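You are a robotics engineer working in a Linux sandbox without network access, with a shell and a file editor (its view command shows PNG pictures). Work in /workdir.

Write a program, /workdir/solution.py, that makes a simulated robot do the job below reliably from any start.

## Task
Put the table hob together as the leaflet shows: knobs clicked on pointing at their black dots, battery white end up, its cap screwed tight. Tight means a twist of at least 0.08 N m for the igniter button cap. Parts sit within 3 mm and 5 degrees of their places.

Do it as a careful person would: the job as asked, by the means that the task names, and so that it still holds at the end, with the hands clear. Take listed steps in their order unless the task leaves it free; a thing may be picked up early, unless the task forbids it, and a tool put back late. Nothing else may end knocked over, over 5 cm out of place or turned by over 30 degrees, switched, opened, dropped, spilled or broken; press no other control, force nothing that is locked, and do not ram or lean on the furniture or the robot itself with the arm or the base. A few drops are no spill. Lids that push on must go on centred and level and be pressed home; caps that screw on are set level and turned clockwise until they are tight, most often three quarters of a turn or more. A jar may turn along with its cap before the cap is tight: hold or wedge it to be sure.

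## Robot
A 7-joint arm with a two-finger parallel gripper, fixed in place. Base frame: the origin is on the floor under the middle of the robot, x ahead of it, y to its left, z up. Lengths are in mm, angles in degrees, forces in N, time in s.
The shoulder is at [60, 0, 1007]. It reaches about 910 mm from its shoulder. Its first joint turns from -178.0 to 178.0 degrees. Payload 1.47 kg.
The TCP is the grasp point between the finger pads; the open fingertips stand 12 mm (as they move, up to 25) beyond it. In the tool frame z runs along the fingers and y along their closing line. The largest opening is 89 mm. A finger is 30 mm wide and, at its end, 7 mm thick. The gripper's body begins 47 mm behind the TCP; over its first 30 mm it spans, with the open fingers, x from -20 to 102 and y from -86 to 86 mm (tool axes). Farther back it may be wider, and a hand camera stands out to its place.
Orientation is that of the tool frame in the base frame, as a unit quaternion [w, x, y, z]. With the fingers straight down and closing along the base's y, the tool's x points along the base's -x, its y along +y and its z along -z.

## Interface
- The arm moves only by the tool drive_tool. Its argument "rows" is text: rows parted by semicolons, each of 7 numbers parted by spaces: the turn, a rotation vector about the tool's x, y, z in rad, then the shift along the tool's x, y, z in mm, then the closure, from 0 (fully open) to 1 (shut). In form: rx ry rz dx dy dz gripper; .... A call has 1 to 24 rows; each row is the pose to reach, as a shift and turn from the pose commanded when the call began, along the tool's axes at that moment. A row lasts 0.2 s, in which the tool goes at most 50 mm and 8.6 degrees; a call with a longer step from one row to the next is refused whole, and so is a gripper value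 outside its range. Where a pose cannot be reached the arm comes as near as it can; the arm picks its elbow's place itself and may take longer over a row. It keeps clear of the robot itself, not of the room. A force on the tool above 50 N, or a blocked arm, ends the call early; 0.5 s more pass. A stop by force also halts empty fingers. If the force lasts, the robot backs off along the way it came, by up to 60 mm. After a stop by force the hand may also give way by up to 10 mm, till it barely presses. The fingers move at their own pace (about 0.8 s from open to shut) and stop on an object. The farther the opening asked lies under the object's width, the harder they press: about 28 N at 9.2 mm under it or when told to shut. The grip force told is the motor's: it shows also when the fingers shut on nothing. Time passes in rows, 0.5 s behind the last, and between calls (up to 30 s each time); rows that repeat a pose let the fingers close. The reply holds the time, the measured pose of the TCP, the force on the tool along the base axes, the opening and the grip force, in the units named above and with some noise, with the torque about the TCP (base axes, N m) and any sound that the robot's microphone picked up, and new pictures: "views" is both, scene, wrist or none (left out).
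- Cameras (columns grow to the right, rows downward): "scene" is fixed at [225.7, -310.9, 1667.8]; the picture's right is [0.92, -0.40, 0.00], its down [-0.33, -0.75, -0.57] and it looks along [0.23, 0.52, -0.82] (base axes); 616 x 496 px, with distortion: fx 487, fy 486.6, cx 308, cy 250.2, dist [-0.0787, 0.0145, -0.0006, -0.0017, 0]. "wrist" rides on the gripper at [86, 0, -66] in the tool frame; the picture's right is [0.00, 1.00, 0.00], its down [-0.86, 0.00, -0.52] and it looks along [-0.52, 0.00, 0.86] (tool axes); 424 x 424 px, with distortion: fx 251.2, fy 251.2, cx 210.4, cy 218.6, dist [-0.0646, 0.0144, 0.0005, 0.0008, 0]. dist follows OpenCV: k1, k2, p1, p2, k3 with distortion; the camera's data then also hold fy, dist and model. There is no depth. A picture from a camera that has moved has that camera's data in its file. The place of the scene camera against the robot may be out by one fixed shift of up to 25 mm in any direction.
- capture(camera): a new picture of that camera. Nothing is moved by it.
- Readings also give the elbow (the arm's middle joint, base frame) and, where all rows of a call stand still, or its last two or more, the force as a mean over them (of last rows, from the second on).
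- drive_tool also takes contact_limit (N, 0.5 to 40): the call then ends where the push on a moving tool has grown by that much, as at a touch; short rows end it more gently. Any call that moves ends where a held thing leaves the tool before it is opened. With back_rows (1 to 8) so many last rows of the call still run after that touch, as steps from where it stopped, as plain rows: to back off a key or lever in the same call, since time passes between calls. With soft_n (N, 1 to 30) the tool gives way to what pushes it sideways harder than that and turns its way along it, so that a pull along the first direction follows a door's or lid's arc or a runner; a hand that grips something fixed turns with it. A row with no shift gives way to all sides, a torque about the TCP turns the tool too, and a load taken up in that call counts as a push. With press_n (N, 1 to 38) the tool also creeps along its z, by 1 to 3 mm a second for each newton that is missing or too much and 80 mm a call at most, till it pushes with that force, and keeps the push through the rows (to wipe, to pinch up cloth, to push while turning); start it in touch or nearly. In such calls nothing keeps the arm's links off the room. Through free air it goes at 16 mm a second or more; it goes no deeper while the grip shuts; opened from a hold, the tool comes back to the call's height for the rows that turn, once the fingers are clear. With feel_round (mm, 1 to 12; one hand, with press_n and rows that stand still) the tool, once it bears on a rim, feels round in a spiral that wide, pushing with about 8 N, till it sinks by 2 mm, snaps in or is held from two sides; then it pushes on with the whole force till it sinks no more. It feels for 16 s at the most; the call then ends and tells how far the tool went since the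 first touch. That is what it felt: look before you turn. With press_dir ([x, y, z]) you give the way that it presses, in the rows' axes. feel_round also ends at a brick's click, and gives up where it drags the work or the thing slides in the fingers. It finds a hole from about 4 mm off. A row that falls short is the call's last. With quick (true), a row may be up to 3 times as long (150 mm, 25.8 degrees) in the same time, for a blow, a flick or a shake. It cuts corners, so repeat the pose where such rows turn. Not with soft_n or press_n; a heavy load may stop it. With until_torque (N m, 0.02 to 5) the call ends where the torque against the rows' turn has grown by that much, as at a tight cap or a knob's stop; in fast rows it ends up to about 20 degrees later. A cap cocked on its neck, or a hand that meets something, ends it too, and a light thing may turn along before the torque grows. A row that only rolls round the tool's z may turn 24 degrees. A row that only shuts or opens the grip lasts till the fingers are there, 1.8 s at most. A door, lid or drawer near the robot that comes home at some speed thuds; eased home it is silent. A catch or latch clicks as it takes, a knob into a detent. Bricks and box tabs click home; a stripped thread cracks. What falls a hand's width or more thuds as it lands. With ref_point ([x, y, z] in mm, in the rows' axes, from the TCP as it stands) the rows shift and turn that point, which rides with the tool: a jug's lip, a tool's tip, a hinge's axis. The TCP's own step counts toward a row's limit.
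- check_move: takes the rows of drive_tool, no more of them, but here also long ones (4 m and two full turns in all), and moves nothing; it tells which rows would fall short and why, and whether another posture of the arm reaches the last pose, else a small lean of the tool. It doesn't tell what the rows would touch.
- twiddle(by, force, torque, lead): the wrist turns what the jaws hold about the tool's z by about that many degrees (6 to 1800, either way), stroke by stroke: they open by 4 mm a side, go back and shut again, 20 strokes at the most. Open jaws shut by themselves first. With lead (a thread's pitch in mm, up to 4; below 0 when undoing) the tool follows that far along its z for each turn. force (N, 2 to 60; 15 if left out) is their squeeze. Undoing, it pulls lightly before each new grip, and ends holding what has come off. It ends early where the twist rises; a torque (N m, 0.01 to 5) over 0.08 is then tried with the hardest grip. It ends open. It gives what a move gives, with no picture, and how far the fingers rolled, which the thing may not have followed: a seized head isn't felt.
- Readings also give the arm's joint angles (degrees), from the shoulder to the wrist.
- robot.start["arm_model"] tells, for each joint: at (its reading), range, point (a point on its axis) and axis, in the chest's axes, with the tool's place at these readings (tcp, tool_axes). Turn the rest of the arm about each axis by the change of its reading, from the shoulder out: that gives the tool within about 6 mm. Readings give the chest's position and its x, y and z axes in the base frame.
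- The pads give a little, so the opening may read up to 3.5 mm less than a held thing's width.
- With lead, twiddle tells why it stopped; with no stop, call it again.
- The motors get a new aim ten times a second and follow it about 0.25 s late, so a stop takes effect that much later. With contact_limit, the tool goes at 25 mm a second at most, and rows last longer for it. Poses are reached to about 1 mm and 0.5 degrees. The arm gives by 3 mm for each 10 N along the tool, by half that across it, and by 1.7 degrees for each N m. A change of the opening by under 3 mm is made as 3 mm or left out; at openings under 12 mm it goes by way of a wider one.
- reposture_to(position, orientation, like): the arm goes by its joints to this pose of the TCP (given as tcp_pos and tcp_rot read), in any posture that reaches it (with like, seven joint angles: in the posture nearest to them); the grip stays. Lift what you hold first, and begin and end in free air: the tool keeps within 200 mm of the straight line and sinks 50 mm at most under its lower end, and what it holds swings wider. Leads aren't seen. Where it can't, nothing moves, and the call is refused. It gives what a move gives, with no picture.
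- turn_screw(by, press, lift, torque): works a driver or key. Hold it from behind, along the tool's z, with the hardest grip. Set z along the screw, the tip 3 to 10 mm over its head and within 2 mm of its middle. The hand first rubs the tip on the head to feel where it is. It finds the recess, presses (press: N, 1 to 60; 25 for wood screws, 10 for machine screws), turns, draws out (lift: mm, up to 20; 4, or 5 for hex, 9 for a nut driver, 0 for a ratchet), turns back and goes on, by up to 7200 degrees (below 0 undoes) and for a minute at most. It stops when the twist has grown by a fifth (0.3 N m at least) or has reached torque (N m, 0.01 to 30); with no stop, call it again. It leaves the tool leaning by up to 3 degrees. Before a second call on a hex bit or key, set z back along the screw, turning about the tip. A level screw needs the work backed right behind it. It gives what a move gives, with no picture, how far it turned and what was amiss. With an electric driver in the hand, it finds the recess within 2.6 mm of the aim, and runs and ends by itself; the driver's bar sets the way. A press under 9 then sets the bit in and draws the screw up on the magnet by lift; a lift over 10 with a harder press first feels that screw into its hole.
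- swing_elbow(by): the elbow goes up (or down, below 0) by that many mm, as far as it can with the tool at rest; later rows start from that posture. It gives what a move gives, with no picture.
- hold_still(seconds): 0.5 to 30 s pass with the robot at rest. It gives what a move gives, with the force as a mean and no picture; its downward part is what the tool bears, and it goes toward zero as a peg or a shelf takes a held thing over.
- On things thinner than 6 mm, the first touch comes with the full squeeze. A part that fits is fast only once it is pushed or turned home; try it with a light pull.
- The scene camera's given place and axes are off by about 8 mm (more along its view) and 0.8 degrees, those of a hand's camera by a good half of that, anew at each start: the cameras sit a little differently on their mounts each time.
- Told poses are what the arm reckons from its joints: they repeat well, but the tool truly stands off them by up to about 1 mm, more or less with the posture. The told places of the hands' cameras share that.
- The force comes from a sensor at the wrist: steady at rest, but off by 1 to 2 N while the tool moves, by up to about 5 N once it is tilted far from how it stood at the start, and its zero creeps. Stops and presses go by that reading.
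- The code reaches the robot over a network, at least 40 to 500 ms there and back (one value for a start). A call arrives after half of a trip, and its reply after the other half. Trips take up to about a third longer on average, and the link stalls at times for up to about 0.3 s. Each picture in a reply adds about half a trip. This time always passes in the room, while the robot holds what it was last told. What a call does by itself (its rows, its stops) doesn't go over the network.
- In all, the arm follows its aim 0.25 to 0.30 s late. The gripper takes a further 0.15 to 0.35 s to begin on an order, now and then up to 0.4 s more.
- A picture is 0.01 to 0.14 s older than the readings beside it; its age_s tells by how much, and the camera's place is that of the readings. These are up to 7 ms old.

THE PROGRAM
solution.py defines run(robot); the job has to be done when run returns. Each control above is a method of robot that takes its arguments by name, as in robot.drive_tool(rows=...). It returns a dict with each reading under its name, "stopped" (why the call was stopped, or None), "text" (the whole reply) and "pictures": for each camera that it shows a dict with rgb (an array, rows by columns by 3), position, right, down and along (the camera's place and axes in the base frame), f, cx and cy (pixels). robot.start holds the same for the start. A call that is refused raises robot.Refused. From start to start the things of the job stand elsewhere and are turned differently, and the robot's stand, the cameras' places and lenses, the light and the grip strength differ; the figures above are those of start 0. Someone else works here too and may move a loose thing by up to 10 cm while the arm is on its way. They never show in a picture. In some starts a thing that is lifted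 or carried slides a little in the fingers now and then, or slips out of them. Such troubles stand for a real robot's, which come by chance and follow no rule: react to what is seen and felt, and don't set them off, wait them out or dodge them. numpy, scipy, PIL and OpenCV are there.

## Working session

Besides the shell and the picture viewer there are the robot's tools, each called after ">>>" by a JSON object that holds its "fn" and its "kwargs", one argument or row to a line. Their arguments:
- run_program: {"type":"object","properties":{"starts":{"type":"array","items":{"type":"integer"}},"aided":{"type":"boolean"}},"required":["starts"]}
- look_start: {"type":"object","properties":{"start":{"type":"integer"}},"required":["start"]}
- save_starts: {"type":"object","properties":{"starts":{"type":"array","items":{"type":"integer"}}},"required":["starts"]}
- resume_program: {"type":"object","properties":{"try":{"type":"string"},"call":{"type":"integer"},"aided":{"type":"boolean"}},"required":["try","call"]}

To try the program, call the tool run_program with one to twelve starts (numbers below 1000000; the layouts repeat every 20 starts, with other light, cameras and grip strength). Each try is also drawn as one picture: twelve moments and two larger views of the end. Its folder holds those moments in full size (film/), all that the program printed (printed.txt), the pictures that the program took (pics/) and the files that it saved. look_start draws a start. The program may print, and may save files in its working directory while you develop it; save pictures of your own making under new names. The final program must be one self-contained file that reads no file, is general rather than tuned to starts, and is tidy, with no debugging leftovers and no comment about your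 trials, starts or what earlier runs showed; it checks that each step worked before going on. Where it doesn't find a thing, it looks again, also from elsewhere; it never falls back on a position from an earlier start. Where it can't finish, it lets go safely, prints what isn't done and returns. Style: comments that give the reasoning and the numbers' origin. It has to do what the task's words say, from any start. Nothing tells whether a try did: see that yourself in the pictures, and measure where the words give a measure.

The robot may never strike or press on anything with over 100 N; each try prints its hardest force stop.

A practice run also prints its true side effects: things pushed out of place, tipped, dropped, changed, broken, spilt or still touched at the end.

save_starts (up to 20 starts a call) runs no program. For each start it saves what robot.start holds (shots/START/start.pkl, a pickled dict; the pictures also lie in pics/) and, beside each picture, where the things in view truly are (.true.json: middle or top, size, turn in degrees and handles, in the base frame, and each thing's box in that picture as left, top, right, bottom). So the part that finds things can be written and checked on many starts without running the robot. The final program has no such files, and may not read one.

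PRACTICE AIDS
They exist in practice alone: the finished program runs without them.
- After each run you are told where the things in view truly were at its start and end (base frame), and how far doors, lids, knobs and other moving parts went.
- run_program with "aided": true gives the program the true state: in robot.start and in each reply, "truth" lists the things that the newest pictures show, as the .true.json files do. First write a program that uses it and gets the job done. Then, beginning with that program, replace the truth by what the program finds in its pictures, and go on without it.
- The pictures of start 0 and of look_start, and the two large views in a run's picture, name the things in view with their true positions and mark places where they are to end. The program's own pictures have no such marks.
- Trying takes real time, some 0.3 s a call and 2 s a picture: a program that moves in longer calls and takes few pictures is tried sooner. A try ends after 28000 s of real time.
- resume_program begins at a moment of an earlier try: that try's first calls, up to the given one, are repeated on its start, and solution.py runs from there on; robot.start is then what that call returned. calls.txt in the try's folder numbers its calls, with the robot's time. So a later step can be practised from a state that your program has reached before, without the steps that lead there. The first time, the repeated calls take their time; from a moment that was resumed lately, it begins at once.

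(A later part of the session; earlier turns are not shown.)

```bash
cd /workdir && ls && wc -l src/*.py final.py && cat mk.sh ed.py
```

```text
__pycache__
base.py
cases.py
dev.py
devsol.py
ed.py
f.sh
final.py
g.sh
lg.sh
lib.py
meas.py
mk.sh
mont.py
par_hob.pkl
par_hob2.pkl
par_hob3.pkl
pics
runs
shots
show.py
sm.py
solution.py
src
src_017
src_023
src_027
start0
t1.py
t10.py
t11.py
t12.py
t13.py
t14.py
t15.py
t16.py
t17.py
t18.py
t19.py
t2.py
t20.py
t21.py
t22.py
t23.py
t24.py
t25.py
t26.py
t27.py
t28.py
t29.py
t3.py
t30.py
t31.py
t32.py
t33.py
t34.py
t35.py
t36.py
t37.py
t38.py
t39.py
t4.py
t40.py
t41.py
t42.py
t43.py
t44.py
t45.py
t46.py
t47.py
t48.py
t5.py
t6.py
t7.py
t8.py
t9.py
v
   225 src/a_geo.py
   194 src/b_model.py
   197 src/c_view.py
   230 src/d_arm.py
   124 src/e_hob.py
   207 src/f_parts.py
   164 src/g_plan.py
   270 src/h_bench.py
   397 src/i_job.py
     9 src/x_cap.py
    24 src/x_survey.py
   134 src/x_try.py
    77 src/z_dev.py
  1986 final.py
  4238 total
cd /workdir; cat src/[a-w]_*.py > lib.py; cat lib.py src/z_dev.py > devsol.py
grep -vE '^\s*(if .*: )?note\(' lib.py > final.py
python -m py_compile devsol.py final.py
if [ "$1" = final ]; then cp final.py solution.py; else cp devsol.py solution.py; fi
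def sub(f,a,b):
    f='src/'+f+'.py'; s=open(f).read(); assert s.count(a)==1,(f,a,s.count(a)); open(f,'w').write(s.replace(a,b))
def between(f,a,b,new):
    f='src/'+f+'.py'; s=open(f).read(); i=s.index(a); j=s.index(b,i) if b else len(s); open(f,'w').write(s[:i]+new+s[j:])
```

```bash
cd /workdir && cat src/a_geo.py src/b_model.py src/c_view.py
```

```text
"""Puts the table hob together in the leaflet's order.

The scene camera only shows roughly where the hob is. The hand camera then tours the table: the
hob's edges calibrate it, and the parts are found by their colours and measured by their edges.
Each part is measured again just before it is gripped, once more in the fingers, and after it has
been let go. Whatever goes wrong leads to a new look round and a new attempt at that step; a part
that has fallen over is first set upright.
"""

from functools import lru_cache
from itertools import islice, product

import cv2
import numpy as np
from scipy import ndimage
from scipy.spatial.transform import Rotation

# ---------------------------------------------------------------------------------------------
# Poses: 4 x 4 matrices, mm and degrees
# ---------------------------------------------------------------------------------------------

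UP = np.array([0.0, 0.0, 1.0])
FINGERS_DOWN = np.diag([-1.0, 1.0, -1.0, 1.0])


def pose(position=(0, 0, 0), turn=(0, 0, 0)):
    """A pose from a position and a rotation vector in degrees."""
    result = np.eye(4)
    result[:3, :3] = Rotation.from_rotvec(turn, degrees=True).as_matrix()
    result[:3, 3] = position
    return result


def upright(x=0.0, y=0.0, z=0.0, yaw=0.0):
    return pose((x, y, z), (0, 0, yaw))


def tool_pose(position, yaw, pitch=0.0, roll=0.0):
    """Fingers down. At yaw 0 the hand camera looks along +x; pitch raises its view."""
    return (upright(*position, yaw) @ pose(turn=(0, -pitch, 0)) @ pose(turn=(roll, 0, 0))
            @ FINGERS_DOWN)


def inverse(frame):
    return np.linalg.inv(frame)


def carry(frame, points):
    return np.asarray(points, float) @ frame[:3, :3].T + frame[:3, 3]


def shifted(frame, shift):
    return pose(shift) @ frame


def raised(frame, height):
    return shifted(frame, (0, 0, height))


def nudged(frame, step):
    """Shift a frame by step[:3] and turn it about its origin by step[3:], along the base axes."""
    result = pose(turn=step[3:]) @ frame
    result[:3, 3] = frame[:3, 3] + step[:3]
    return result


def difference(start, goal):
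    """The step that nudges start onto goal."""
    turn = Rotation.from_matrix(goal[:3, :3] @ start[:3, :3].T).as_rotvec(degrees=True)
    return np.r_[goal[:3, 3] - start[:3, 3], turn]


def yaw_of(frame):
    """The turn about the vertical that is left when the frame's lean is taken out."""
    return np.degrees(np.arctan2(frame[1, 0] - frame[0, 1], frame[0, 0] + frame[1, 1]))


def tilt_of(frame):
    return np.degrees(np.arccos(np.clip(frame[2, 2], -1, 1)))


def levelled(frame):
    return upright(*frame[:3, 3], yaw_of(frame))


def wrapped(angle, period=360.0):
    return (angle + period / 2) % period - period / 2


def apart(a, b):
    """The horizontal distance between two poses."""
    return float(np.hypot(*(a[:2, 3] - b[:2, 3])))


# ---------------------------------------------------------------------------------------------
# Shapes: edges to look for, and solids that hide things and must be kept clear of
# ---------------------------------------------------------------------------------------------

def ring(radius, z, side="all", centre=(0, 0), span=(0, 360), spacing=3.0):
    """Samples of a level circle: rows of a point, a tangent and two normals. A sample shows where
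    its first normal faces the camera and its second does not.

    Shiny walls mirror their surroundings, so some circles show well on one side only: "far" is
    the half away from the camera, "near" the half towards it.
    """
    count = max(10, int(np.radians(span[1] - span[0]) * radius / spacing))
    angles = np.radians(span[0] + (span[1] - span[0]) * (np.arange(count) + 0.5) / count)
    out = np.c_[np.cos(angles), np.sin(angles), np.zeros(count)]
    normal = {"all": 0 * out + UP, "far": 0.06 * UP - out, "near": out - 0.2 * UP}[side]
    return np.c_[out * radius + (*centre, z), np.cross(UP, out), normal, 0 * out]


def contour(points, tangent, one, other):
    """Samples of the edge between two faces, which show only where it lies on the outline."""
    return np.vstack([np.hstack(np.broadcast_arrays(points, tangent, *normals))
                      for normals in ((one, other), (other, one))])


def flanks(radius, low, high):
    """The outline of a cylinder's wall, taken as 36 flat faces."""
    out = ring(1, 0, spacing=np.radians(9.9))[:, :3]
    faces = [carry(upright(yaw=yaw), out) for yaw in (-5, 5)]
    return np.vstack([contour(out * radius + z * UP, UP, *faces)
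                      for z in np.arange(low, high, 2.5)])


def line(start, end, side="all", spacing=2.0, trim=0.8):
    """Samples of a straight edge; for "far" its face lies to the left of its direction."""
    start, end = np.array(start, float), np.array(end, float)
    length = np.linalg.norm(end - start)
    along = (end - start) / length
    count = max(2, int(length / spacing))
    points = start + np.linspace(trim, length - trim, count)[:, None] * along
    normal = {"all": UP, "far": np.cross(UP, along) + 0.06 * UP, "any": 0 * UP}[side]
    return np.c_[points, np.tile([*along, *normal, 0, 0, 0], (count, 1))]


def outline(corners, z, side="all", **options):
    """The edges of a level polygon whose corners run anticlockwise."""
    ends = [(*corner, z) for corner in corners]
    return np.vstack([line(a, b, side, **options) for a, b in zip(ends, ends[1:] + ends[:1])])


def rectangle(x0, x1, y0, y1):
    return [(x0, y0), (x1, y0), (x1, y1), (x0, y1)]


def moved_edges(frame, edges):
    moved = (edges.reshape(-1, 3) @ frame[:3, :3].T).reshape(-1, 12)
    moved[:, :3] += frame[:3, 3]
    return moved


class Solid:
    """A box or a tube about its z axis, given by half its size and the pose of its middle."""

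    def __init__(self, frame, half, bore=None):
        self.frame, self.half, self.bore = frame, np.array(half, float), bore

    def moved(self, frame):
        return Solid(frame @ self.frame, self.half, self.bore)

    def distance(self, points):
        """Signed distance from each point, negative inside."""
        local = (points - self.frame[:3, 3]) @ self.frame[:3, :3]
        if self.bore is None:
            over = np.abs(local) - self.half
        else:
            radius = np.hypot(local[..., 0], local[..., 1])
            wall = radius - self.half[0]
            if self.bore:
                wall = np.maximum(wall, self.bore - radius)
            over = np.stack([wall, np.abs(local[..., 2]) - self.half[2]], -1)
        return np.linalg.norm(np.maximum(over, 0), axis=-1) + np.minimum(over.max(-1), 0)

    def skin(self, spacing):
        """Points on the surface."""
        axes = [np.linspace(-h, h, int(2 * h / spacing) + 2) for h in self.half]
        if self.bore is None:
            grid = np.stack(np.meshgrid(*axes), -1).reshape(-1, 3)
            points = grid[(np.abs(grid) > self.half - 1e-6).any(1)]
        else:
            points = np.vstack([ring(self.half[0], z, spacing=spacing)[:, :3] for z in axes[2]])
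        return carry(self.frame, points)

    def contours(self):
        """Edge samples for the outline from any side; solids are drawn a little undersize."""
        half, edges = self.half + 0.25, []
        if self.bore is None:
            for a, b, c in (np.roll(np.eye(3), k, 0) for k in range(3)):
                along = np.arange(1 - half @ c, half @ c, 2.5)[:, None] * c
                edges += [contour(half * (i * a + j * b) + along, c, i * a, j * b)
                          for i in (-1, 1) for j in (-1, 1)]
        else:
            out, tangent = np.hsplit(ring(1, 0, spacing=2.5 / half[0])[:, :6], 2)
            edges = [contour(half * (out + end), tangent, end, out) for end in (UP, -UP)]
            edges.append(flanks(half[0], 1 - half[2], half[2]))
        return moved_edges(self.frame, np.vstack(edges))


def box(x, y, z):
    low, high = np.sort([x, y, z]).T
    return Solid(pose((low + high) / 2), (high - low) / 2)


def tube(radius, z, bore=0.0, centre=(0, 0)):
    return Solid(pose((*centre, sum(z) / 2)), (radius, radius, (z[1] - z[0]) / 2), bore)


def moved_solids(frame, solids):
    return [solid.moved(frame) for solid in solids]


def nearby(solids, points, margin):
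    """Those solids that can come within the margin of the points."""
    middle = (points.min(0) + points.max(0)) / 2
    reach = np.linalg.norm(points - middle, axis=1).max() + margin
    return [solid for solid in solids if solid.distance(middle) < reach]


def clearance(points, solids, enough=15.0):
    """The least distance from the points to the solids; more than enough is not worked out."""
    return min([enough] + [s.distance(points).min() for s in nearby(solids, points, enough)])


# ---------------------------------------------------------------------------------------------
# The kit. Sizes were measured by fitting these edges to hand camera pictures from many sides.
# ---------------------------------------------------------------------------------------------

# The hob's frame lies on the table under its middle: x to the cook's right, y to the back.
HOB_HALF = (175.0, 115.0)
HOB_TOP = 62.5
BURNER_TOP = 76.0
PIN_TOP = 87.5
STEM_TOP = 78.0
WELL_TOP = 75.0
LARGE, SMALL = (-90.0, 25.0), (90.0, 25.0)
STEMS = ((-38.0, -80.0), (38.0, -80.0))
WELL = (138.0, -80.0)


def hob_shape():
    """The hob's edges and solids; the dots and flame marks fix which way round it stands."""
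    edges = [ring(10.4, 74.5, "far", WELL, spacing=2), ring(8.0, 73.6, "near", WELL, spacing=2)]
    solids = [box((-HOB_HALF[0], HOB_HALF[0]), (-HOB_HALF[1], HOB_HALF[1]), (0, HOB_TOP)),
              tube(10.5, (HOB_TOP, WELL_TOP), 7.5, WELL)]
    for (x, y), radius in ((LARGE, 33.85), (SMALL, 26.75)):
        edges += [ring(radius, 75.9, "all", (x, y)), ring(13.0, 76.4, "near", (x, y))]
        solids += [tube(radius, (HOB_TOP, BURNER_TOP), 12, (x, y)),
                   tube(2.5, (BURNER_TOP, PIN_TOP), 0, (x, y - radius + 3.8))]
    for x, y in STEMS:
        edges += [ring(4.45, 62.6, "all", (x, y + 26.3), spacing=1.5),
                  ring(5.85, 63.7, "near", (x, y), spacing=2)]
        for dx, dy, half_width, half_height in ((-26.1, 2.0, 3.55, 5.75), (-16.1, -22.2, 2.35, 4)):
            corners = np.array([(-1, -1), (1, -1), (0, 1)]) * (half_width, half_height)
            edges.append(outline(corners + (x + dx, y + dy), 62.6, trim=1.5))
        solids.append(tube(3.0, (HOB_TOP, STEM_TOP), 0, (x, y)))
    return np.vstack(edges), solids


HOB_EDGES, HOB_SOLIDS = hob_shape()
PLAIN, DARK, RED, BLUE = range(4)


class Kind:
    """One sort of part. Its frame is at the middle of its foot, z up.

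    period: the turn after which it looks the same again, 0 for a round part.
    marks: those edges that show its turn.
    colour: that of the whole part or, with painted, of that solid alone.
    falls: the tilt and the spin of each way in which it can lie when it has toppled.
    underside: its edges when it lies upside down, with heights from the ground. Without these,
    a toppled part is known by the outlines of its solids.
    """

    def __init__(self, name, radius, height, colour, edges, solids, marks=(), period=0,
                 painted=None, falls=((179.9, 0),), underside=()):
        self.name, self.radius, self.height, self.period = name, radius, height, period
        self.colour, self.painted, self.falls = colour, painted, falls
        self.edges = np.vstack([*edges, *marks])
        self.is_mark = np.arange(len(self.edges)) >= sum(map(len, edges))
        self.solids = solids
        over = pose((0, 0, height), (180, 0, 0))
        self.contours = np.vstack([moved_edges(over, rim) for rim in underside]
                                  or [solid.contours() for solid in solids])
        self.skin = np.vstack([solid.skin(8) for solid in solids])

    def edges_at(self, frame):
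        return self.contours if toppled(frame) else self.edges

    def at_rest(self, tilt, spin=0):
        """Its pose when it leans about x, with its middle over the origin, on level ground."""
        frame = pose(turn=(tilt, 0, 0)) @ upright(z=-self.height / 2, yaw=spin)
        return raised(frame, -carry(frame, self.skin)[:, 2].min())


def toppled(frame):
    return tilt_of(frame) > 60


def head_kind(name, radius):
    """A stub, a flange with a notch at -y for the burner's pin, and a slotted crown."""
    crown = radius - 10.3
    edges = [ring(radius, 13.3, span=(-78, 258)), ring(crown, 26.0),
             ring(crown - 4.7, 26.0, "near"), ring(6.8, 13.3)]
    # Through the notch one sees its near wall's top edge and its far wall's bottom edge.
    notch = []
    for side in (-1, 1):
        ends = [(3.7 * side, 8.5 - radius), (3.7 * side, 0.5 - radius)][::side]
        notch += [line((*ends[0], 13.3), (*ends[1], 13.3), "far", spacing=1),
                  line((*ends[1], 10.3), (*ends[0], 10.3), "far", spacing=1)]
    solids = [tube(11, (0, 10), 7), tube(radius, (10, 11.8), 7),
              tube(crown, (13, 26), crown - 5.7)]
    underside = [ring(radius, 17.4, span=(102, 438)), ring(6.8, 26.7, spacing=1.5)]
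    return Kind(name, radius, 26, PLAIN, edges, solids, notch, 360, underside=underside)


def cap_kind(name, radius):
    """A domed disc on a spigot that goes into the head's crown. It is black all over, so only the
    disc's rim shows, either way up."""
    edges = [ring(radius, 7.2, "near", spacing=2), ring(radius, 11.0, "far", spacing=2)]
    solids = [tube(radius - 10, (0, 7)), tube(radius - 0.5, (7.5, 12)),
              tube(radius - 8, (12, 13.2))]
    underside = [ring(radius, 2.2, "near", spacing=2), ring(radius, 6.0, "far", spacing=2)]
    return Kind(name, radius, 13.2, DARK, edges, solids, underside=underside)


def support_kind():
    """A ring with four legs on the diagonals, each carrying an arm that points inward."""
    edges, arms, solids = [], [], [tube(71, (0, 6), 65)]
    for angle in (45, 135, 225, 315):
        span, turn = (angle + 8, angle + 82), upright(yaw=angle)
        edges += [ring(71.0, 6.0, "far", span=span, spacing=4),
                  ring(71.0, 1.5, "near", span=span, spacing=4),
                  ring(65.15, 6.0, "near", span=span, spacing=4),
                  ring(65.15, 1.5, "far", span=span, spacing=4)]
        arms.append(moved_edges(turn, outline(rectangle(27.9, 70.2, -3.15, 3.15), 53.6, "far",
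                                              spacing=3, trim=1.5)))
        solids += [box((28, 70), (-3, 3), (43, 54)).moved(turn),
                   box((63, 71), (-3, 3), (0, 54)).moved(turn)]
    return Kind("pan support", 71, 54, DARK, edges, solids, arms, 90)


DISH = Kind("drip dish", 64, 15, PLAIN,
            [ring(34.9, 2.3), ring(63.15, 15.0, "far", spacing=4),
             ring(59.2, 2.0, "far", spacing=5)],
            [tube(61, (0, 2), 35), tube(63.5, (0, 15), 60)])
LARGE_HEAD, SMALL_HEAD = head_kind("large burner head", 36), head_kind("small burner head", 29)
LARGE_CAP, SMALL_CAP = cap_kind("large burner cap", 29), cap_kind("small burner cap", 22)
SUPPORT = support_kind()
# A disc with a bar across it; the white stripe on the bar points along +y.
KNOB = Kind("knob", 19, 23, DARK, [ring(19.0, 1.5, "near", spacing=2)],
            [tube(18.8, (0, 7)), box((-7, 7), (-17.6, 17.6), (7, 22))],
            [outline(rectangle(-7.3, 7.3, -17.85, 17.85), 21.7, "far"),
             outline(rectangle(-1.8, 1.8, 2.95, 17.2), 23.4, spacing=1.2)], 360,
            falls=((128, 90), (94, 0), (179.9, 0)))
# Blue up to 36 mm, white above.
BATTERY = Kind("battery", 7, 50, BLUE,
               [ring(7.1, 48.8, "far", spacing=1.2), ring(7.1, 36.2, "near", spacing=1.2),
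                ring(7.1, 0.9, "near", spacing=1.2), flanks(7.1, 3, 47)],
               [tube(6.9, (0, 49))], painted=tube(7, (0, 33)), falls=((90, 0),))
IGNITER = Kind("igniter button cap", 15, 32, RED,
               [ring(15.0, 25.9, "far", spacing=2), ring(10.1, 30.1, "far", spacing=1.5),
                ring(14.6, 0.7, "near", spacing=2), flanks(15.0, 3, 25)],
               [tube(14.8, (0, 27)), tube(10, (27, 31))], painted=tube(10, (28, 34)),
               falls=((90, 0), (179.9, 0)))

# ---------------------------------------------------------------------------------------------
# The hand, in the tool frame
# ---------------------------------------------------------------------------------------------

FULL_OPENING = 88.8
# About where the hand camera sits, for aiming it. Its true place is measured at each start.
CAMERA_TILT = 31.15
CAMERA = pose((86.45, 0, -66.6), (0, -CAMERA_TILT, 0)) @ upright(yaw=90)


def tip_reach(opening):
    """How far the fingertips stand beyond the TCP: a 53 mm link's arc, fitted to touches."""
    return 25.1 - 53 + np.sqrt(53 ** 2 - ((opening - 19) / 2) ** 2)


def hand_solids(opening):
    """Fingers, knuckles, links, body and camera, as measured in pictures of the hand."""
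    pad, tip = opening / 2, tip_reach(opening)
    link = 54 + 0.37 * opening
    solids = []
    for side in (-1, 1):
        solids += [box((-15, 15), (side * pad, side * (pad + 7.5)), (tip - 17, tip)),
                   box((-15, 15), (side * pad, side * (pad + 13.5)), (tip - 39, tip - 17)),
                   box((-17, 17), (side * pad, side * (pad + 20)), (tip - 50, tip - 39)),
                   box((-16, 16), (side * pad, side * (pad + 34)), (tip - 58, tip - 50)),
                   box((-12, 12), (side * pad, side * link), (-90, tip - 56))]
    return solids + [box((-24, 24), (-54, 54), (-85, -46)), box((-38, 38), (-54, 54), (-170, -85)),
                     box((-59, -30), (-21, 21), (-128, -68)), box((38, 76), (-6, 6), (-130, -85)),
                     box((72, 112), (-18, 18), (-108, -52)), tube(42, (-290, -170))]


@lru_cache(maxsize=64)
def hand_points(opening):
    solids = hand_solids(opening)
    return np.vstack([solid.skin(7.5 if solid.frame[2, 3] > -30 else 16) for solid in solids])


def finger_edges():
    """The outline of the fully open fingertips as the hand camera sees it."""
    edges = []
    for side in (-1, 1):
        pad, back = side * FULL_OPENING / 2, side * 52.05
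        edges += [line((15, back, -4), (15, back, 9), "any"),
                  line((15, side * 46, 10.55), (15, side * 51, 10.55), "any", spacing=1),
                  line((-11, pad, 10.55), (11, pad, 10.55), "any"),
                  line((-14.55, pad, -22), (-14.55, pad, 8), "any")]
    return np.vstack(edges)


FINGER_EDGES = finger_edges()


# ---------------------------------------------------------------------------------------------
# Pictures and edge fitting
# ---------------------------------------------------------------------------------------------

def sample(image, pixels, border=0.0):
    """Interpolated image values at an array of pixel positions with at least two axes."""
    grid = pixels.reshape(-1, pixels.shape[-2], 2).astype(np.float32)
    values = cv2.remap(image, grid, None, cv2.INTER_LINEAR, borderValue=border)
    return values.reshape(pixels.shape[:-1] + image.shape[2:])


def told_camera(picture):
    axes = np.transpose([picture["right"], picture["down"], picture["along"]])
    return pose(picture["position"], Rotation.from_matrix(axes).as_rotvec(degrees=True))


class View:
    """One picture with its camera. mount is the camera's true pose against the told one; tool and
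    opening tell where the hand was."""

    def __init__(self, picture, mount=np.eye(4), tool=None, opening=None):
        self.rgb = cv2.GaussianBlur(picture["rgb"].astype(np.float32), (0, 0), 0.6)
        self.focal = np.array([picture["f"], picture.get("fy", picture["f"])])
        self.centre = np.array([picture["cx"], picture["cy"]])
        self.dist = np.array(picture.get("dist", np.zeros(5)), float)
        self.told = told_camera(picture)
        self.camera, self.tool = self.told @ mount, tool
        self.mask = self.unmasked(opening)
        # Twice the resolution keeps linear interpolation from pulling edges to pixel centres.
        self.fine = cv2.resize(self.rgb, None, fx=2, fy=2, interpolation=cv2.INTER_CUBIC)
        across, down = (cv2.Sobel(self.rgb, -1, *order) / 8 for order in ((1, 0), (0, 1)))
        self.slopes = np.dstack([(a * b).sum(2) for a, b in
                                 ((across, across), (across, down), (down, down))])
        # Most pixels lie on plain surfaces, so the median slope is the grain's.
        self.grain = max(1.0, np.sqrt(np.median(self.slopes[..., 0] + self.slopes[..., 2])))

    def project(self, points, camera=None):
        camera = self.camera if camera is None else camera
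        local = (points - camera[:3, 3]) @ camera[:3, :3]
        depth = np.maximum(local[..., 2], 1e-3)
        x, y = local[..., 0] / depth, local[..., 1] / depth
        k1, k2, p1, p2, k3 = self.dist
        square = np.minimum(x * x + y * y, 3.0)
        gain = 1 + square * (k1 + square * (k2 + square * k3))
        bent = np.stack([x * gain + 2 * p1 * x * y + p2 * (square + 2 * x * x),
                         y * gain + p1 * (square + 2 * y * y) + 2 * p2 * x * y], -1)
        return bent * self.focal + self.centre

    def on_level(self, pixels, z):
        """Where the rays through these pixels meet the level z."""
        plain = (np.reshape(pixels, (-1, 1, 2)) - self.centre) / self.focal
        plain = cv2.undistortPoints(plain, np.eye(3), self.dist).reshape(-1, 2)
        rays = np.c_[plain, np.ones(len(plain))] @ self.camera[:3, :3].T
        return self.camera[:3, 3] + rays * ((z - self.camera[2, 3]) / rays[:, 2:])

    def unmasked(self, opening):
        """1 for the pixels that the hand does not cover."""
        mask = np.ones(self.rgb.shape[:2], np.uint8)
        for solid in [] if opening is None else hand_solids(opening)[:11]:
            corners = self.project(carry(self.tool, solid.skin(20)))
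            hull = cv2.convexHull(np.clip(corners, -2000, 2000).astype(np.int32))
            cv2.fillConvexPoly(mask, hull, 0)
        return cv2.erode(mask, np.ones((5, 5), np.uint8), borderValue=0).astype(np.float32)

    def visible(self, edges, solids=()):
        """Which edge samples face the camera with neither the hand nor a solid in the way."""
        points = edges[:, :3]
        towards = self.camera[:3, 3] - points
        towards /= np.linalg.norm(towards, axis=1)[:, None]
        seen = ((towards * edges[:, 6:9]).sum(1) >= 0) & ((towards * edges[:, 9:]).sum(1) <= 0)
        seen &= sample(self.mask, self.project(points)[None])[0] > 0.5
        if seen.any() and solids:
            rays = points[seen, None] + towards[seen, None] * np.arange(3, 85, 2.5)[:, None]
            free = np.ones(len(rays), bool)
            for solid in nearby(solids, rays.reshape(-1, 3), 1):
                free &= solid.distance(rays).min(1) > 0.2
            seen[seen] = free
        return seen

    def trace(self, edges):
        """The pixels of edge samples and the unit normals across them."""
        pixels = self.project(edges[..., :3])
        along = self.project(edges[..., :3] + 0.1 * edges[..., 3:6]) - pixels
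        along /= np.linalg.norm(along, axis=-1, keepdims=True) + 1e-9
        return pixels, along[..., ::-1] * (-1, 1)

    def contrast(self, pixels, normals):
        """From 0 to 1: how clearly an edge runs through each pixel across its normal."""
        xx, xy, yy = np.moveaxis(sample(self.slopes, pixels), -1, 0)
        nx, ny = normals[..., 0], normals[..., 1]
        across = xx * nx * nx + 2 * xy * nx * ny + yy * ny * ny
        across = np.maximum(2 * across - xx - yy, 0)
        return np.tanh(np.sqrt(across) / (4 + 3 * self.grain))

    def find_edges(self, pixels, normals, reach):
        """The clearest near edge within reach along each normal: its pixel and a weight."""
        offsets = np.arange(-reach - 1, reach + 1.01, 0.25)
        lines = pixels[:, None] + offsets[:, None] * normals[:, None]
        along = normals[:, None, ::-1] * (-0.7, 0.7)
        profile = sum(sample(self.fine, 2 * (lines + k * along) + 0.5) for k in (-1, 0, 1)) / 3
        slope = np.linalg.norm(profile[:, 4:] - profile[:, :-4], axis=2)
        before, here, after = slope[:, :-2], slope[:, 1:-1], slope[:, 2:]
        offsets = offsets[3:-3]
        merit = here * (here > before) * (here >= after) * np.exp(-0.8 * (offsets / reach) ** 2)
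        best = np.arange(len(pixels)), merit.argmax(1)
        bend = np.minimum(before[best] - 2 * here[best] + after[best], -1e-6)
        found = offsets[best[1]] + np.clip(0.125 * (before[best] - after[best]) / bend, -0.2, 0.2)
        weight = np.clip((here[best] - 2 * self.grain) / 8, 0, 1) * (merit[best] > 0)
        return pixels + normals * found[:, None], weight


def solve(misfit, spread, start, tolerance):
    """Gauss-Newton steps on pixel misfits, with Cauchy weights against stray edges.

    spread is each unknown's expected distance from zero; an unknown with spread 0 stays fixed.
    """
    value, free = np.array(start, float), np.flatnonzero(spread)
    pull = np.diag(1 / np.asarray(spread, float)[free] ** 2)
    for _ in range(3):
        errors = misfit(value)
        slopes = np.array([misfit(value + 0.01 * np.eye(len(value))[k]) - errors for k in free])
        slopes /= 0.01
        weighted = slopes / (1 + (errors / tolerance) ** 2)
        value[free] -= np.linalg.solve(weighted @ slopes.T + pull,
                                       weighted @ errors + pull @ value[free])
    return value


def fit(views, edges, guess, spread, own=(), others=(), reaches=(4, 2.5, 1.5), start=None):
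    """Lay a shape's edges on the pictures. Returns its pose and the share of edges found.

    spread says how far it may lie from the guess, along and about the base axes. own and others
    are the solids that may hide edges, in the shape's frame and in the base frame.
    """
    step = np.zeros(6) if start is None else difference(guess, start)
    frame = nudged(guess, step)
    solids = [*moved_solids(frame, own), *others]
    seen = [(view, edges[view.visible(moved_edges(frame, edges), solids)]) for view in views]
    seen = [(view, part) for view, part in seen if len(part)]
    if sum(len(part) for _, part in seen) < 8:
        return frame, 0.0
    for reach in reaches:
        found = []
        for view, part in seen:
            pixels, normals = view.trace(moved_edges(frame, part))
            found.append((view, part[:, :3], normals, *view.find_edges(pixels, normals, reach)))

        def misfit(trial):
            placed = nudged(guess, trial)
            return np.concatenate([weight * ((view.project(carry(placed, points)) - at) * n).sum(1)
                                   for view, points, n, at, weight in found])

        step = solve(misfit, spread, step, reach / 3)
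        frame = nudged(guess, step)
    weights = np.concatenate([entry[-1] for entry in found])
    hits = (weights > 0.2) & (np.abs(misfit(step)) < 0.9 * weights)
    return frame, hits.sum() / max(len(hits), 20)


def lattice(*axes):
    return np.stack(np.meshgrid(*axes), -1).reshape(-1, len(axes))


def level_shifts(span, step, heights=(0,)):
    offsets = np.arange(-span, span + 1e-6, step)
    return lattice(offsets, offsets, heights)


def turned(frame, turns):
    """The pose turned about the vertical."""
    return [nudged(frame, (0, 0, 0, 0, 0, turn)) for turn in turns]


def spun(frame, turns):
    """The pose turned about its own axis."""
    return [frame @ upright(yaw=turn) for turn in turns]


def search(views, edges, frames, shifts, own=(), others=()):
    """Try each of the poses with each of the shifts; returns the one whose edges show best."""
    best, best_merit = frames[0], 0.0
    for frame in frames:
        placed, solids = moved_edges(frame, edges), [*moved_solids(frame, own), *others]
        total, count = np.zeros(len(shifts)), 0
        for view in views:
            part = placed[view.visible(placed, solids)]
            if len(part):
                pixels = view.project(part[:, :3] + shifts[:, None])
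                total += view.contrast(pixels, view.trace(part)[1]).sum(1)
                count += len(part)
        # The 5 keeps a pose with hardly any edge in sight from winning by luck.
        merit = total / (count + 5)
        if merit.max() > best_merit:
            best, best_merit = shifted(frame, shifts[merit.argmax()]), merit.max()
    return best
```

```bash
cd /workdir && cat src/d_arm.py src/e_hob.py
```

```text
# ---------------------------------------------------------------------------------------------
# The arm
# ---------------------------------------------------------------------------------------------

class Trouble(Exception):
    """A step did not go as planned; the message says what was seen or felt."""


SHOULDER = np.array([60.0, 0.0, 1007.0])
# Elbow up and wrist straight: the posture from which the hand turns farthest both ways.
EASY_POSTURE = (0, 0, 0, 110, 0, 70, 0)
# Elbow, forearm and wrist fit within this distance of the line through their joints.
LINK_RADIUS = 70.0


def bearing(frame):
    """The direction from the shoulder to a pose."""
    return np.degrees(np.arctan2(frame[1, 3] - SHOULDER[1], frame[0, 3] - SHOULDER[0]))


def heading(tool):
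    return yaw_of(tool @ FINGERS_DOWN)


def wrist_angle(tool):
    """About what the last joint reads at this pose, with the elbow up."""
    return wrapped(bearing(tool) + 180 - heading(tool))


def wrist_point(tool):
    """About where the wrist is. By the arm model it lies 247 mm behind the TCP and 76 mm off the
    tool's axis: towards the robot while the fingers point down, below it when they point out."""
    back = tool[:3, 3] - 247 * tool[:3, 2]
    aside = np.cross(np.cross(UP, back - SHOULDER), tool[:3, 2])
    return back + 76 * aside / np.linalg.norm(aside)


def stretch(tool):
    """The distance from shoulder to wrist, which the elbow lets grow to 649 mm."""
    return np.linalg.norm(wrist_point(tool) - SHOULDER)


def in_reach(tool):
    """A quick first test. The wrist also has to stay off the column that the arm stands on."""
    way = wrist_point(tool) - SHOULDER
    return np.hypot(*way[:2]) > 155 and np.linalg.norm(way) < 636 and abs(wrist_angle(tool)) < 170


def drawn_in(tool):
    """The pose itself or, beyond the arm's stretch, the first one on the way to the shoulder."""
    inward = carry(upright(yaw=bearing(tool)), (-5, 0, 0))
    for _ in range(40):
        if stretch(tool) > 636:
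            tool = shifted(tool, inward)
    return tool


class Joints:
    """The arm's kinematics, from the robot's own model of them."""

    def __init__(self, start):
        model, chest = start["arm_model"], pose(start["chest position"])
        self.zero, self.limits = np.array(model["at"]), np.array(model["range"]).T
        self.points, self.axes = carry(chest, model["point"]), np.array(model["axis"])
        self.tool = shifted(chest, model["tcp"])
        self.tool[:3, :3] = np.transpose(model["tool_axes"])

    def placed(self, angles):
        """The tool's pose at these angles, a point on each joint's axis, and the axes."""
        frame, points, axes = np.eye(4), [], []
        for point, axis, angle in zip(self.points, self.axes, angles - self.zero):
            points.append(carry(frame, point))
            axes.append(frame[:3, :3] @ axis)
            turn = pose(turn=angle * axis)
            frame = frame @ shifted(turn, point - carry(turn, point))
        return frame @ self.tool, np.array(points), np.array(axes)

    def sweep(self, angles, poses):
        """Points that elbow, forearm and wrist pass while the tool goes through the poses, or None
        if a joint would come to its end. The robot reaches each row with the least turning of its
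        joints; reckoning the same way foretells their readings to within 2 degrees."""
        swept = []
        for goal in poses:
            for _ in range(2):
                tool, points, axes = self.placed(np.array(angles))
                rates = np.c_[np.radians(np.cross(axes, tool[:3, 3] - points)), axes]
                angles = angles + np.linalg.pinv(rates.T) @ difference(tool, goal)
            if (angles < self.limits[0] + 2).any() or (angles > self.limits[1] - 2).any():
                return None
            swept.append(np.linspace(points[3], points[4], 6))
        return np.vstack(swept)


class Arm:
    """Absolute moves on top of the robot's relative rows."""

    def __init__(self, robot):
        self.robot, self.joints = robot, Joints(robot.start)
        self.reading = robot.start
        self.aim = self.pose
        self.closure = 0.0
        self.mount, self.camera_offsets = np.eye(4), []
        self.heard = ""

    @property
    def pose(self):
        w, x, y, z = self.reading["tcp_rot"]
        return pose(self.reading["tcp_pos"],
                    Rotation.from_quat([x, y, z, w]).as_rotvec(degrees=True))

    @property
    def opening(self):
        return self.reading["gripper_width"]

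    def call(self, control, **arguments):
        """Any control that moves the arm in a way of its own."""
        self.reading = getattr(self.robot, control)(**arguments)
        self.aim = self.pose
        return self.reading

    def rows(self, poses):
        """The poses as text. Rotation vectors are kept from jumping at half a turn."""
        rows, turn = [], np.zeros(3)
        for step in inverse(self.aim) @ poses:
            short = Rotation.from_matrix(step[:3, :3]).as_rotvec()
            long = short * (1 - 2 * np.pi / max(np.linalg.norm(short), 1e-9))
            turn = min((short, long), key=lambda vector: np.linalg.norm(vector - turn))
            rows.append(" ".join(f"{value:.5f}" for value in (*turn, *step[:3, 3], self.closure)))
        return "; ".join(rows)

    def drive(self, poses, **options):
        """One call through these poses; returns why it stopped, or None."""
        self.reading = self.robot.drive_tool(rows=self.rows(poses), **options)
        self.heard += str(self.reading.get("heard", ""))
        # Rows count from the commanded pose, which is not told. The joints stick about 0.4 mm
        # off it, so it is reckoned along and only drawn gently towards the readings.
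        error = difference(poses[-1], self.pose)
        lost = self.reading["stopped"] or "press_n" in options or np.linalg.norm(error[:3]) > 2.0
        self.aim = self.pose if lost else nudged(poses[-1], 0.3 * error)
        return self.reading["stopped"]

    def path(self, goals, start, stride, swing=7.5):
        """Poses along straight lines through the goals, turning the way that the wrist allows."""
        poses, wrist = [], self.reading["joint angles"][6]
        for goal in goals:
            if poses and np.allclose(start, goal):
                continue
            # The wrist's reading tells which way round the short way is.
            wrist += wrapped(wrist_angle(start) - wrist)
            turn = wrapped(heading(goal) - heading(start))
            after = wrist + wrapped(bearing(goal) - bearing(start)) - turn
            if abs(turn) > 25:
                turn += 360 * round(after / 360)
            wrist += wrapped(bearing(goal) - bearing(start)) - turn
            lean = difference(nudged(start, (0, 0, 0, 0, 0, turn)), goal)
            lean[3:] = upright(yaw=-turn)[:3, :3] @ lean[3:]
            size = max(np.linalg.norm(lean[:3]) / stride,
                       (abs(turn + lean[5]) ** 2 + lean[3:5] @ lean[3:5]) ** 0.5 / swing)
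            # Long moves start and end with two shorter rows, so that held things are not jerked.
            paces = [1.0] * max(1, int(np.ceil(size)))
            if size > 2.5:
                paces = [0.3, 0.7] + paces[2:] + [0.7, 0.3]
            for share in np.cumsum(paces) / sum(paces):
                poses.append(nudged(nudged(start, share * lean), (0, 0, 0, 0, 0, share * turn)))
            start = goal
        return poses

    def move(self, *goals, stride=40.0, **options):
        """Move through the goals; returns why it stopped, or None."""
        poses = self.path(goals, self.aim, stride)
        # A further call begins with the last pose of the one before, to make up what it lacked.
        for first in range(0, max(len(poses) - 1, 1), 23):
            lack = np.linalg.norm(difference(self.aim, poses[first]).reshape(2, 3), axis=1)
            if first and (lack > (15, 5)).any():
                return "the arm fell short on its way"
            stopped = self.drive(poses[first:first + 24], **options)
            if stopped:
                return stopped
        return None

    def can_pass(self, goals, solids):
        """Can the arm follow the way through these goals, clear of the solids and of itself?"""
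        links = self.joints.sweep(self.reading["joint angles"], self.path(goals, self.aim, 50, 10))
        if links is None or clearance(links, solids, LINK_RADIUS) < LINK_RADIUS:
            note("sweep", links is None or round(clearance(links, solids, LINK_RADIUS)))
            return False
        try:
            reply = self.robot.check_move(rows=self.rows(self.path(goals, self.aim, 400, 50)[:24]))
        except self.robot.Refused:
            return False
        if "fall short" in reply["text"]: note("check", reply["text"][:150])
        return "fall short" not in reply["text"]

    def travel(self, *goals):
        """A move through free air, which has to arrive. What is left over is made up once."""
        for way in (goals, goals[-1:]):
            stopped = self.move(*way)
            error = difference(self.pose, goals[-1])
            if stopped:
                raise Trouble("it slipped out" if "left the tool" in stopped else stopped)
            if np.linalg.norm(error[:3]) < 4 and np.linalg.norm(error[3:]) < 3:
                return
            note("short", error.round(), self.reading["joint angles"])
            if np.linalg.norm(error[:3]) > 20:
                break
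        raise Trouble("the arm fell short of its goal")

    def ease_posture(self, goal):
        """Go to a pose by the joints, with the elbow up."""
        x, y, z, w = Rotation.from_matrix(goal[:3, :3]).as_quat()
        like = (bearing(goal), *EASY_POSTURE[1:6], wrist_angle(goal))
        self.call("reposture_to", position=goal[:3, 3].tolist(), orientation=[w, x, y, z],
                  like=[float(angle) for angle in like])

    def set_opening(self, opening):
        self.closure = float(np.clip(1 - opening / FULL_OPENING, 0, 1))
        self.drive([self.aim] * 2)

    def tool_at(self, picture):
        """The tool's pose at a new picture. The camera's told place is steadier than the tool's
        readings, which scatter by 0.2 mm; so these only tell, all together, how the two lie."""
        told, usual = told_camera(picture), inverse(CAMERA)
        self.camera_offsets.append(difference(usual, inverse(told) @ self.pose))
        return told @ nudged(usual, np.median(self.camera_offsets, axis=0))

    def look(self):
        picture = self.robot.capture(camera="wrist")["pictures"]["wrist"]
        return View(picture, self.mount, self.tool_at(picture), self.opening)


# ---------------------------------------------------------------------------------------------
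# Finding the hob, and the hand camera's true mounting
# ---------------------------------------------------------------------------------------------

# The usual height of a table. It only aims the first picture; the hob's size then tells the rest.
TABLE_GUESS = 740.0


def enamel_patch(view):
    """The outline, in pixels, of the largest patch of the hob's blue-green, or None."""
    light = view.rgb[..., 0] + view.rgb[..., 1]
    greenness = (view.rgb[..., 1] - view.rgb[..., 0]) / (light + 20)
    # A colour cast shifts this by up to 0.08, so it is reckoned from the table's wood, the least
    # green thing in sight. Grey and white things lie 0.1 above that, the enamel 0.2.
    wood = np.percentile(greenness[light > 0.6 * np.median(light)], 8)
    green = cv2.morphologyEx(np.uint8(greenness > wood + 0.15), cv2.MORPH_OPEN, np.ones((3, 3)))
    patches = cv2.findContours(green, cv2.RETR_EXTERNAL, cv2.CHAIN_APPROX_NONE)[0]
    return max(patches, key=cv2.contourArea)[:, 0].astype(float) if patches else None


def rough_hob(views, table):
    """The hob's pose from its colour alone, taken to face the robot. The arm may hide part of it,
    so the view with the patch most like its top counts; None if none shows a third of it."""
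    hob, best, top = None, 1 / 3, 2 * np.array(HOB_HALF)
    for view in views:
        patch = enamel_patch(view)
        if patch is None:
            continue
        points = view.on_level(patch, table + HOB_TOP)[:, :2].astype(np.float32)
        middle, size, angle = cv2.minAreaRect(points)
        likeness = (min(cv2.contourArea(points), top.prod())
                    / np.maximum(sorted(size, reverse=True), top).prod())
        if likeness > best:
            facing = bearing(upright(*middle)) - 90
            # Walls seen aslant lengthen a patch and the arm shortens it, so the long side can be
            # in doubt; then the side that runs across the robot's view is taken for it.
            period = 180 if max(size) > max(310, 1.3 * min(size)) else 90
            turn = wrapped(angle + 90 * (size[1] > size[0]) - facing, period)
            hob, best = upright(*middle, table, facing + turn), likeness
    return hob


def exact_hob(view, guess):
    """The hob's pose in one picture from above, either way round, and the share of edges found."""
    results = []
    for turn, height in [(t, h) for t in (0, 180) for h in (0, -12, 12, -24, 24, -40, 40)]:
        frame = rough_hob([view], guess[2, 3] + height)
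        if frame is None:
            continue
        frames = turned(frame, (turn - 2, turn, turn + 2))
        frame = search([view], HOB_EDGES[::2], frames, level_shifts(16, 2))
        results.append(fit([view], HOB_EDGES, frame, (20, 20, 20, 0, 0, 5), HOB_SOLIDS))
        if results[-1][1] > 0.7:
            break
    return max(results, key=lambda result: result[1], default=(guess, 0.0))


def find_fingers(views):
    """The camera's shift on its mount, to about 1 mm, that lays the outline of the open
    fingertips on the pictures. Only their edges stay the same in all of them."""
    first, shifts = views[0], level_shifts(18, 1, np.linspace(-24, 24, 21))
    edges = moved_edges(first.tool, FINGER_EDGES[::2])
    pixels = first.project(edges[:, :3] - (shifts @ first.told[:3, :3].T)[:, None], first.told)
    merit = sum(view.contrast(pixels, first.trace(edges)[1]).sum(1) for view in views[::2])
    return shifts[merit.argmax()]


def calibrate(views, hob):
    """The hob's pose and the camera's mounting that explain all these views together.

    The open fingertips fix the camera's place on the hand, the hob seen from several sides
    fixes its aim. Returns the hob, the mounting and the lesser share of edges found on the two.
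    """
    unknowns = np.r_[find_fingers(views), np.zeros(9)]
    mount, used = pose(unknowns[:3]), []
    # At first each picture is matched alone, since the camera's aim may still be 10 pixels out.
    for view in views:
        view.camera = view.told @ mount
        frame = search([view], HOB_EDGES[::2], [hob], level_shifts(20, 1.5))
        frame, share = fit([view], HOB_EDGES, frame, (10, 10, 10, 1, 1, 1), HOB_SOLIDS)
        if share > 0.5:
            used.append((view, frame))
            hob = levelled(frame)
    if len(used) < 3:
        return hob, mount, 0.0
    spread = (6, 6, 6, 0.6, 0.6, 0.6, 30, 30, 30, 0, 0, 5)
    for round_, reach in enumerate((2.5, 3, 2, 1.5)):
        found = []
        for view, own_frame in used:
            frame = nudged(hob, unknowns[6:]) if round_ else own_frame
            edges = HOB_EDGES[view.visible(moved_edges(frame, HOB_EDGES),
                                           moved_solids(frame, HOB_SOLIDS))]
            for edges, frame, fixed in ((edges, frame, None), (FINGER_EDGES, view.tool, view.tool)):
                pixels, normals = view.trace(moved_edges(frame, edges))
                at, weight = view.find_edges(pixels, normals, reach)
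                found.append((view, edges[:, :3], fixed, normals, at, weight))

        def misfit(trial):
            correction, placed = pose(trial[:3], trial[3:6]), nudged(hob, trial[6:])
            return np.concatenate([
                weight * ((view.project(carry(placed if fixed is None else fixed, points),
                                        view.told @ correction) - at) * n).sum(1)
                for view, points, fixed, n, at, weight in found])

        for tolerance in (10, 1) if round_ < 2 else (0.5,):
            unknowns = solve(misfit, spread, unknowns, tolerance)
        mount = pose(unknowns[:3], unknowns[3:6])
        for view in views:
            view.camera = view.told @ mount
            view.mask = view.unmasked(FULL_OPENING)
    weights = np.concatenate([weight for *_, weight in found])
    on_hob = np.concatenate([[fixed is None] * len(points) for _, points, fixed, *_ in found])
    hits = (weights > 0.2) & (np.abs(misfit(unknowns)) < weights)
    note("CAL", len(used), hits[on_hob].mean().round(2), hits[~on_hob].mean().round(2))
    return nudged(hob, unknowns[6:]), mount, min(hits[on_hob].mean(), hits[~on_hob].mean())


def camera_over(point, height, yaw, pitch=-CAMERA_TILT):
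    """The tool pose that puts the hand camera at a height over a point, by default looking
    straight down."""
    tool = tool_pose((0, 0, 0), yaw, pitch)
    return shifted(tool, np.add(point, (0, 0, height)) - (tool @ CAMERA)[:3, 3])
```

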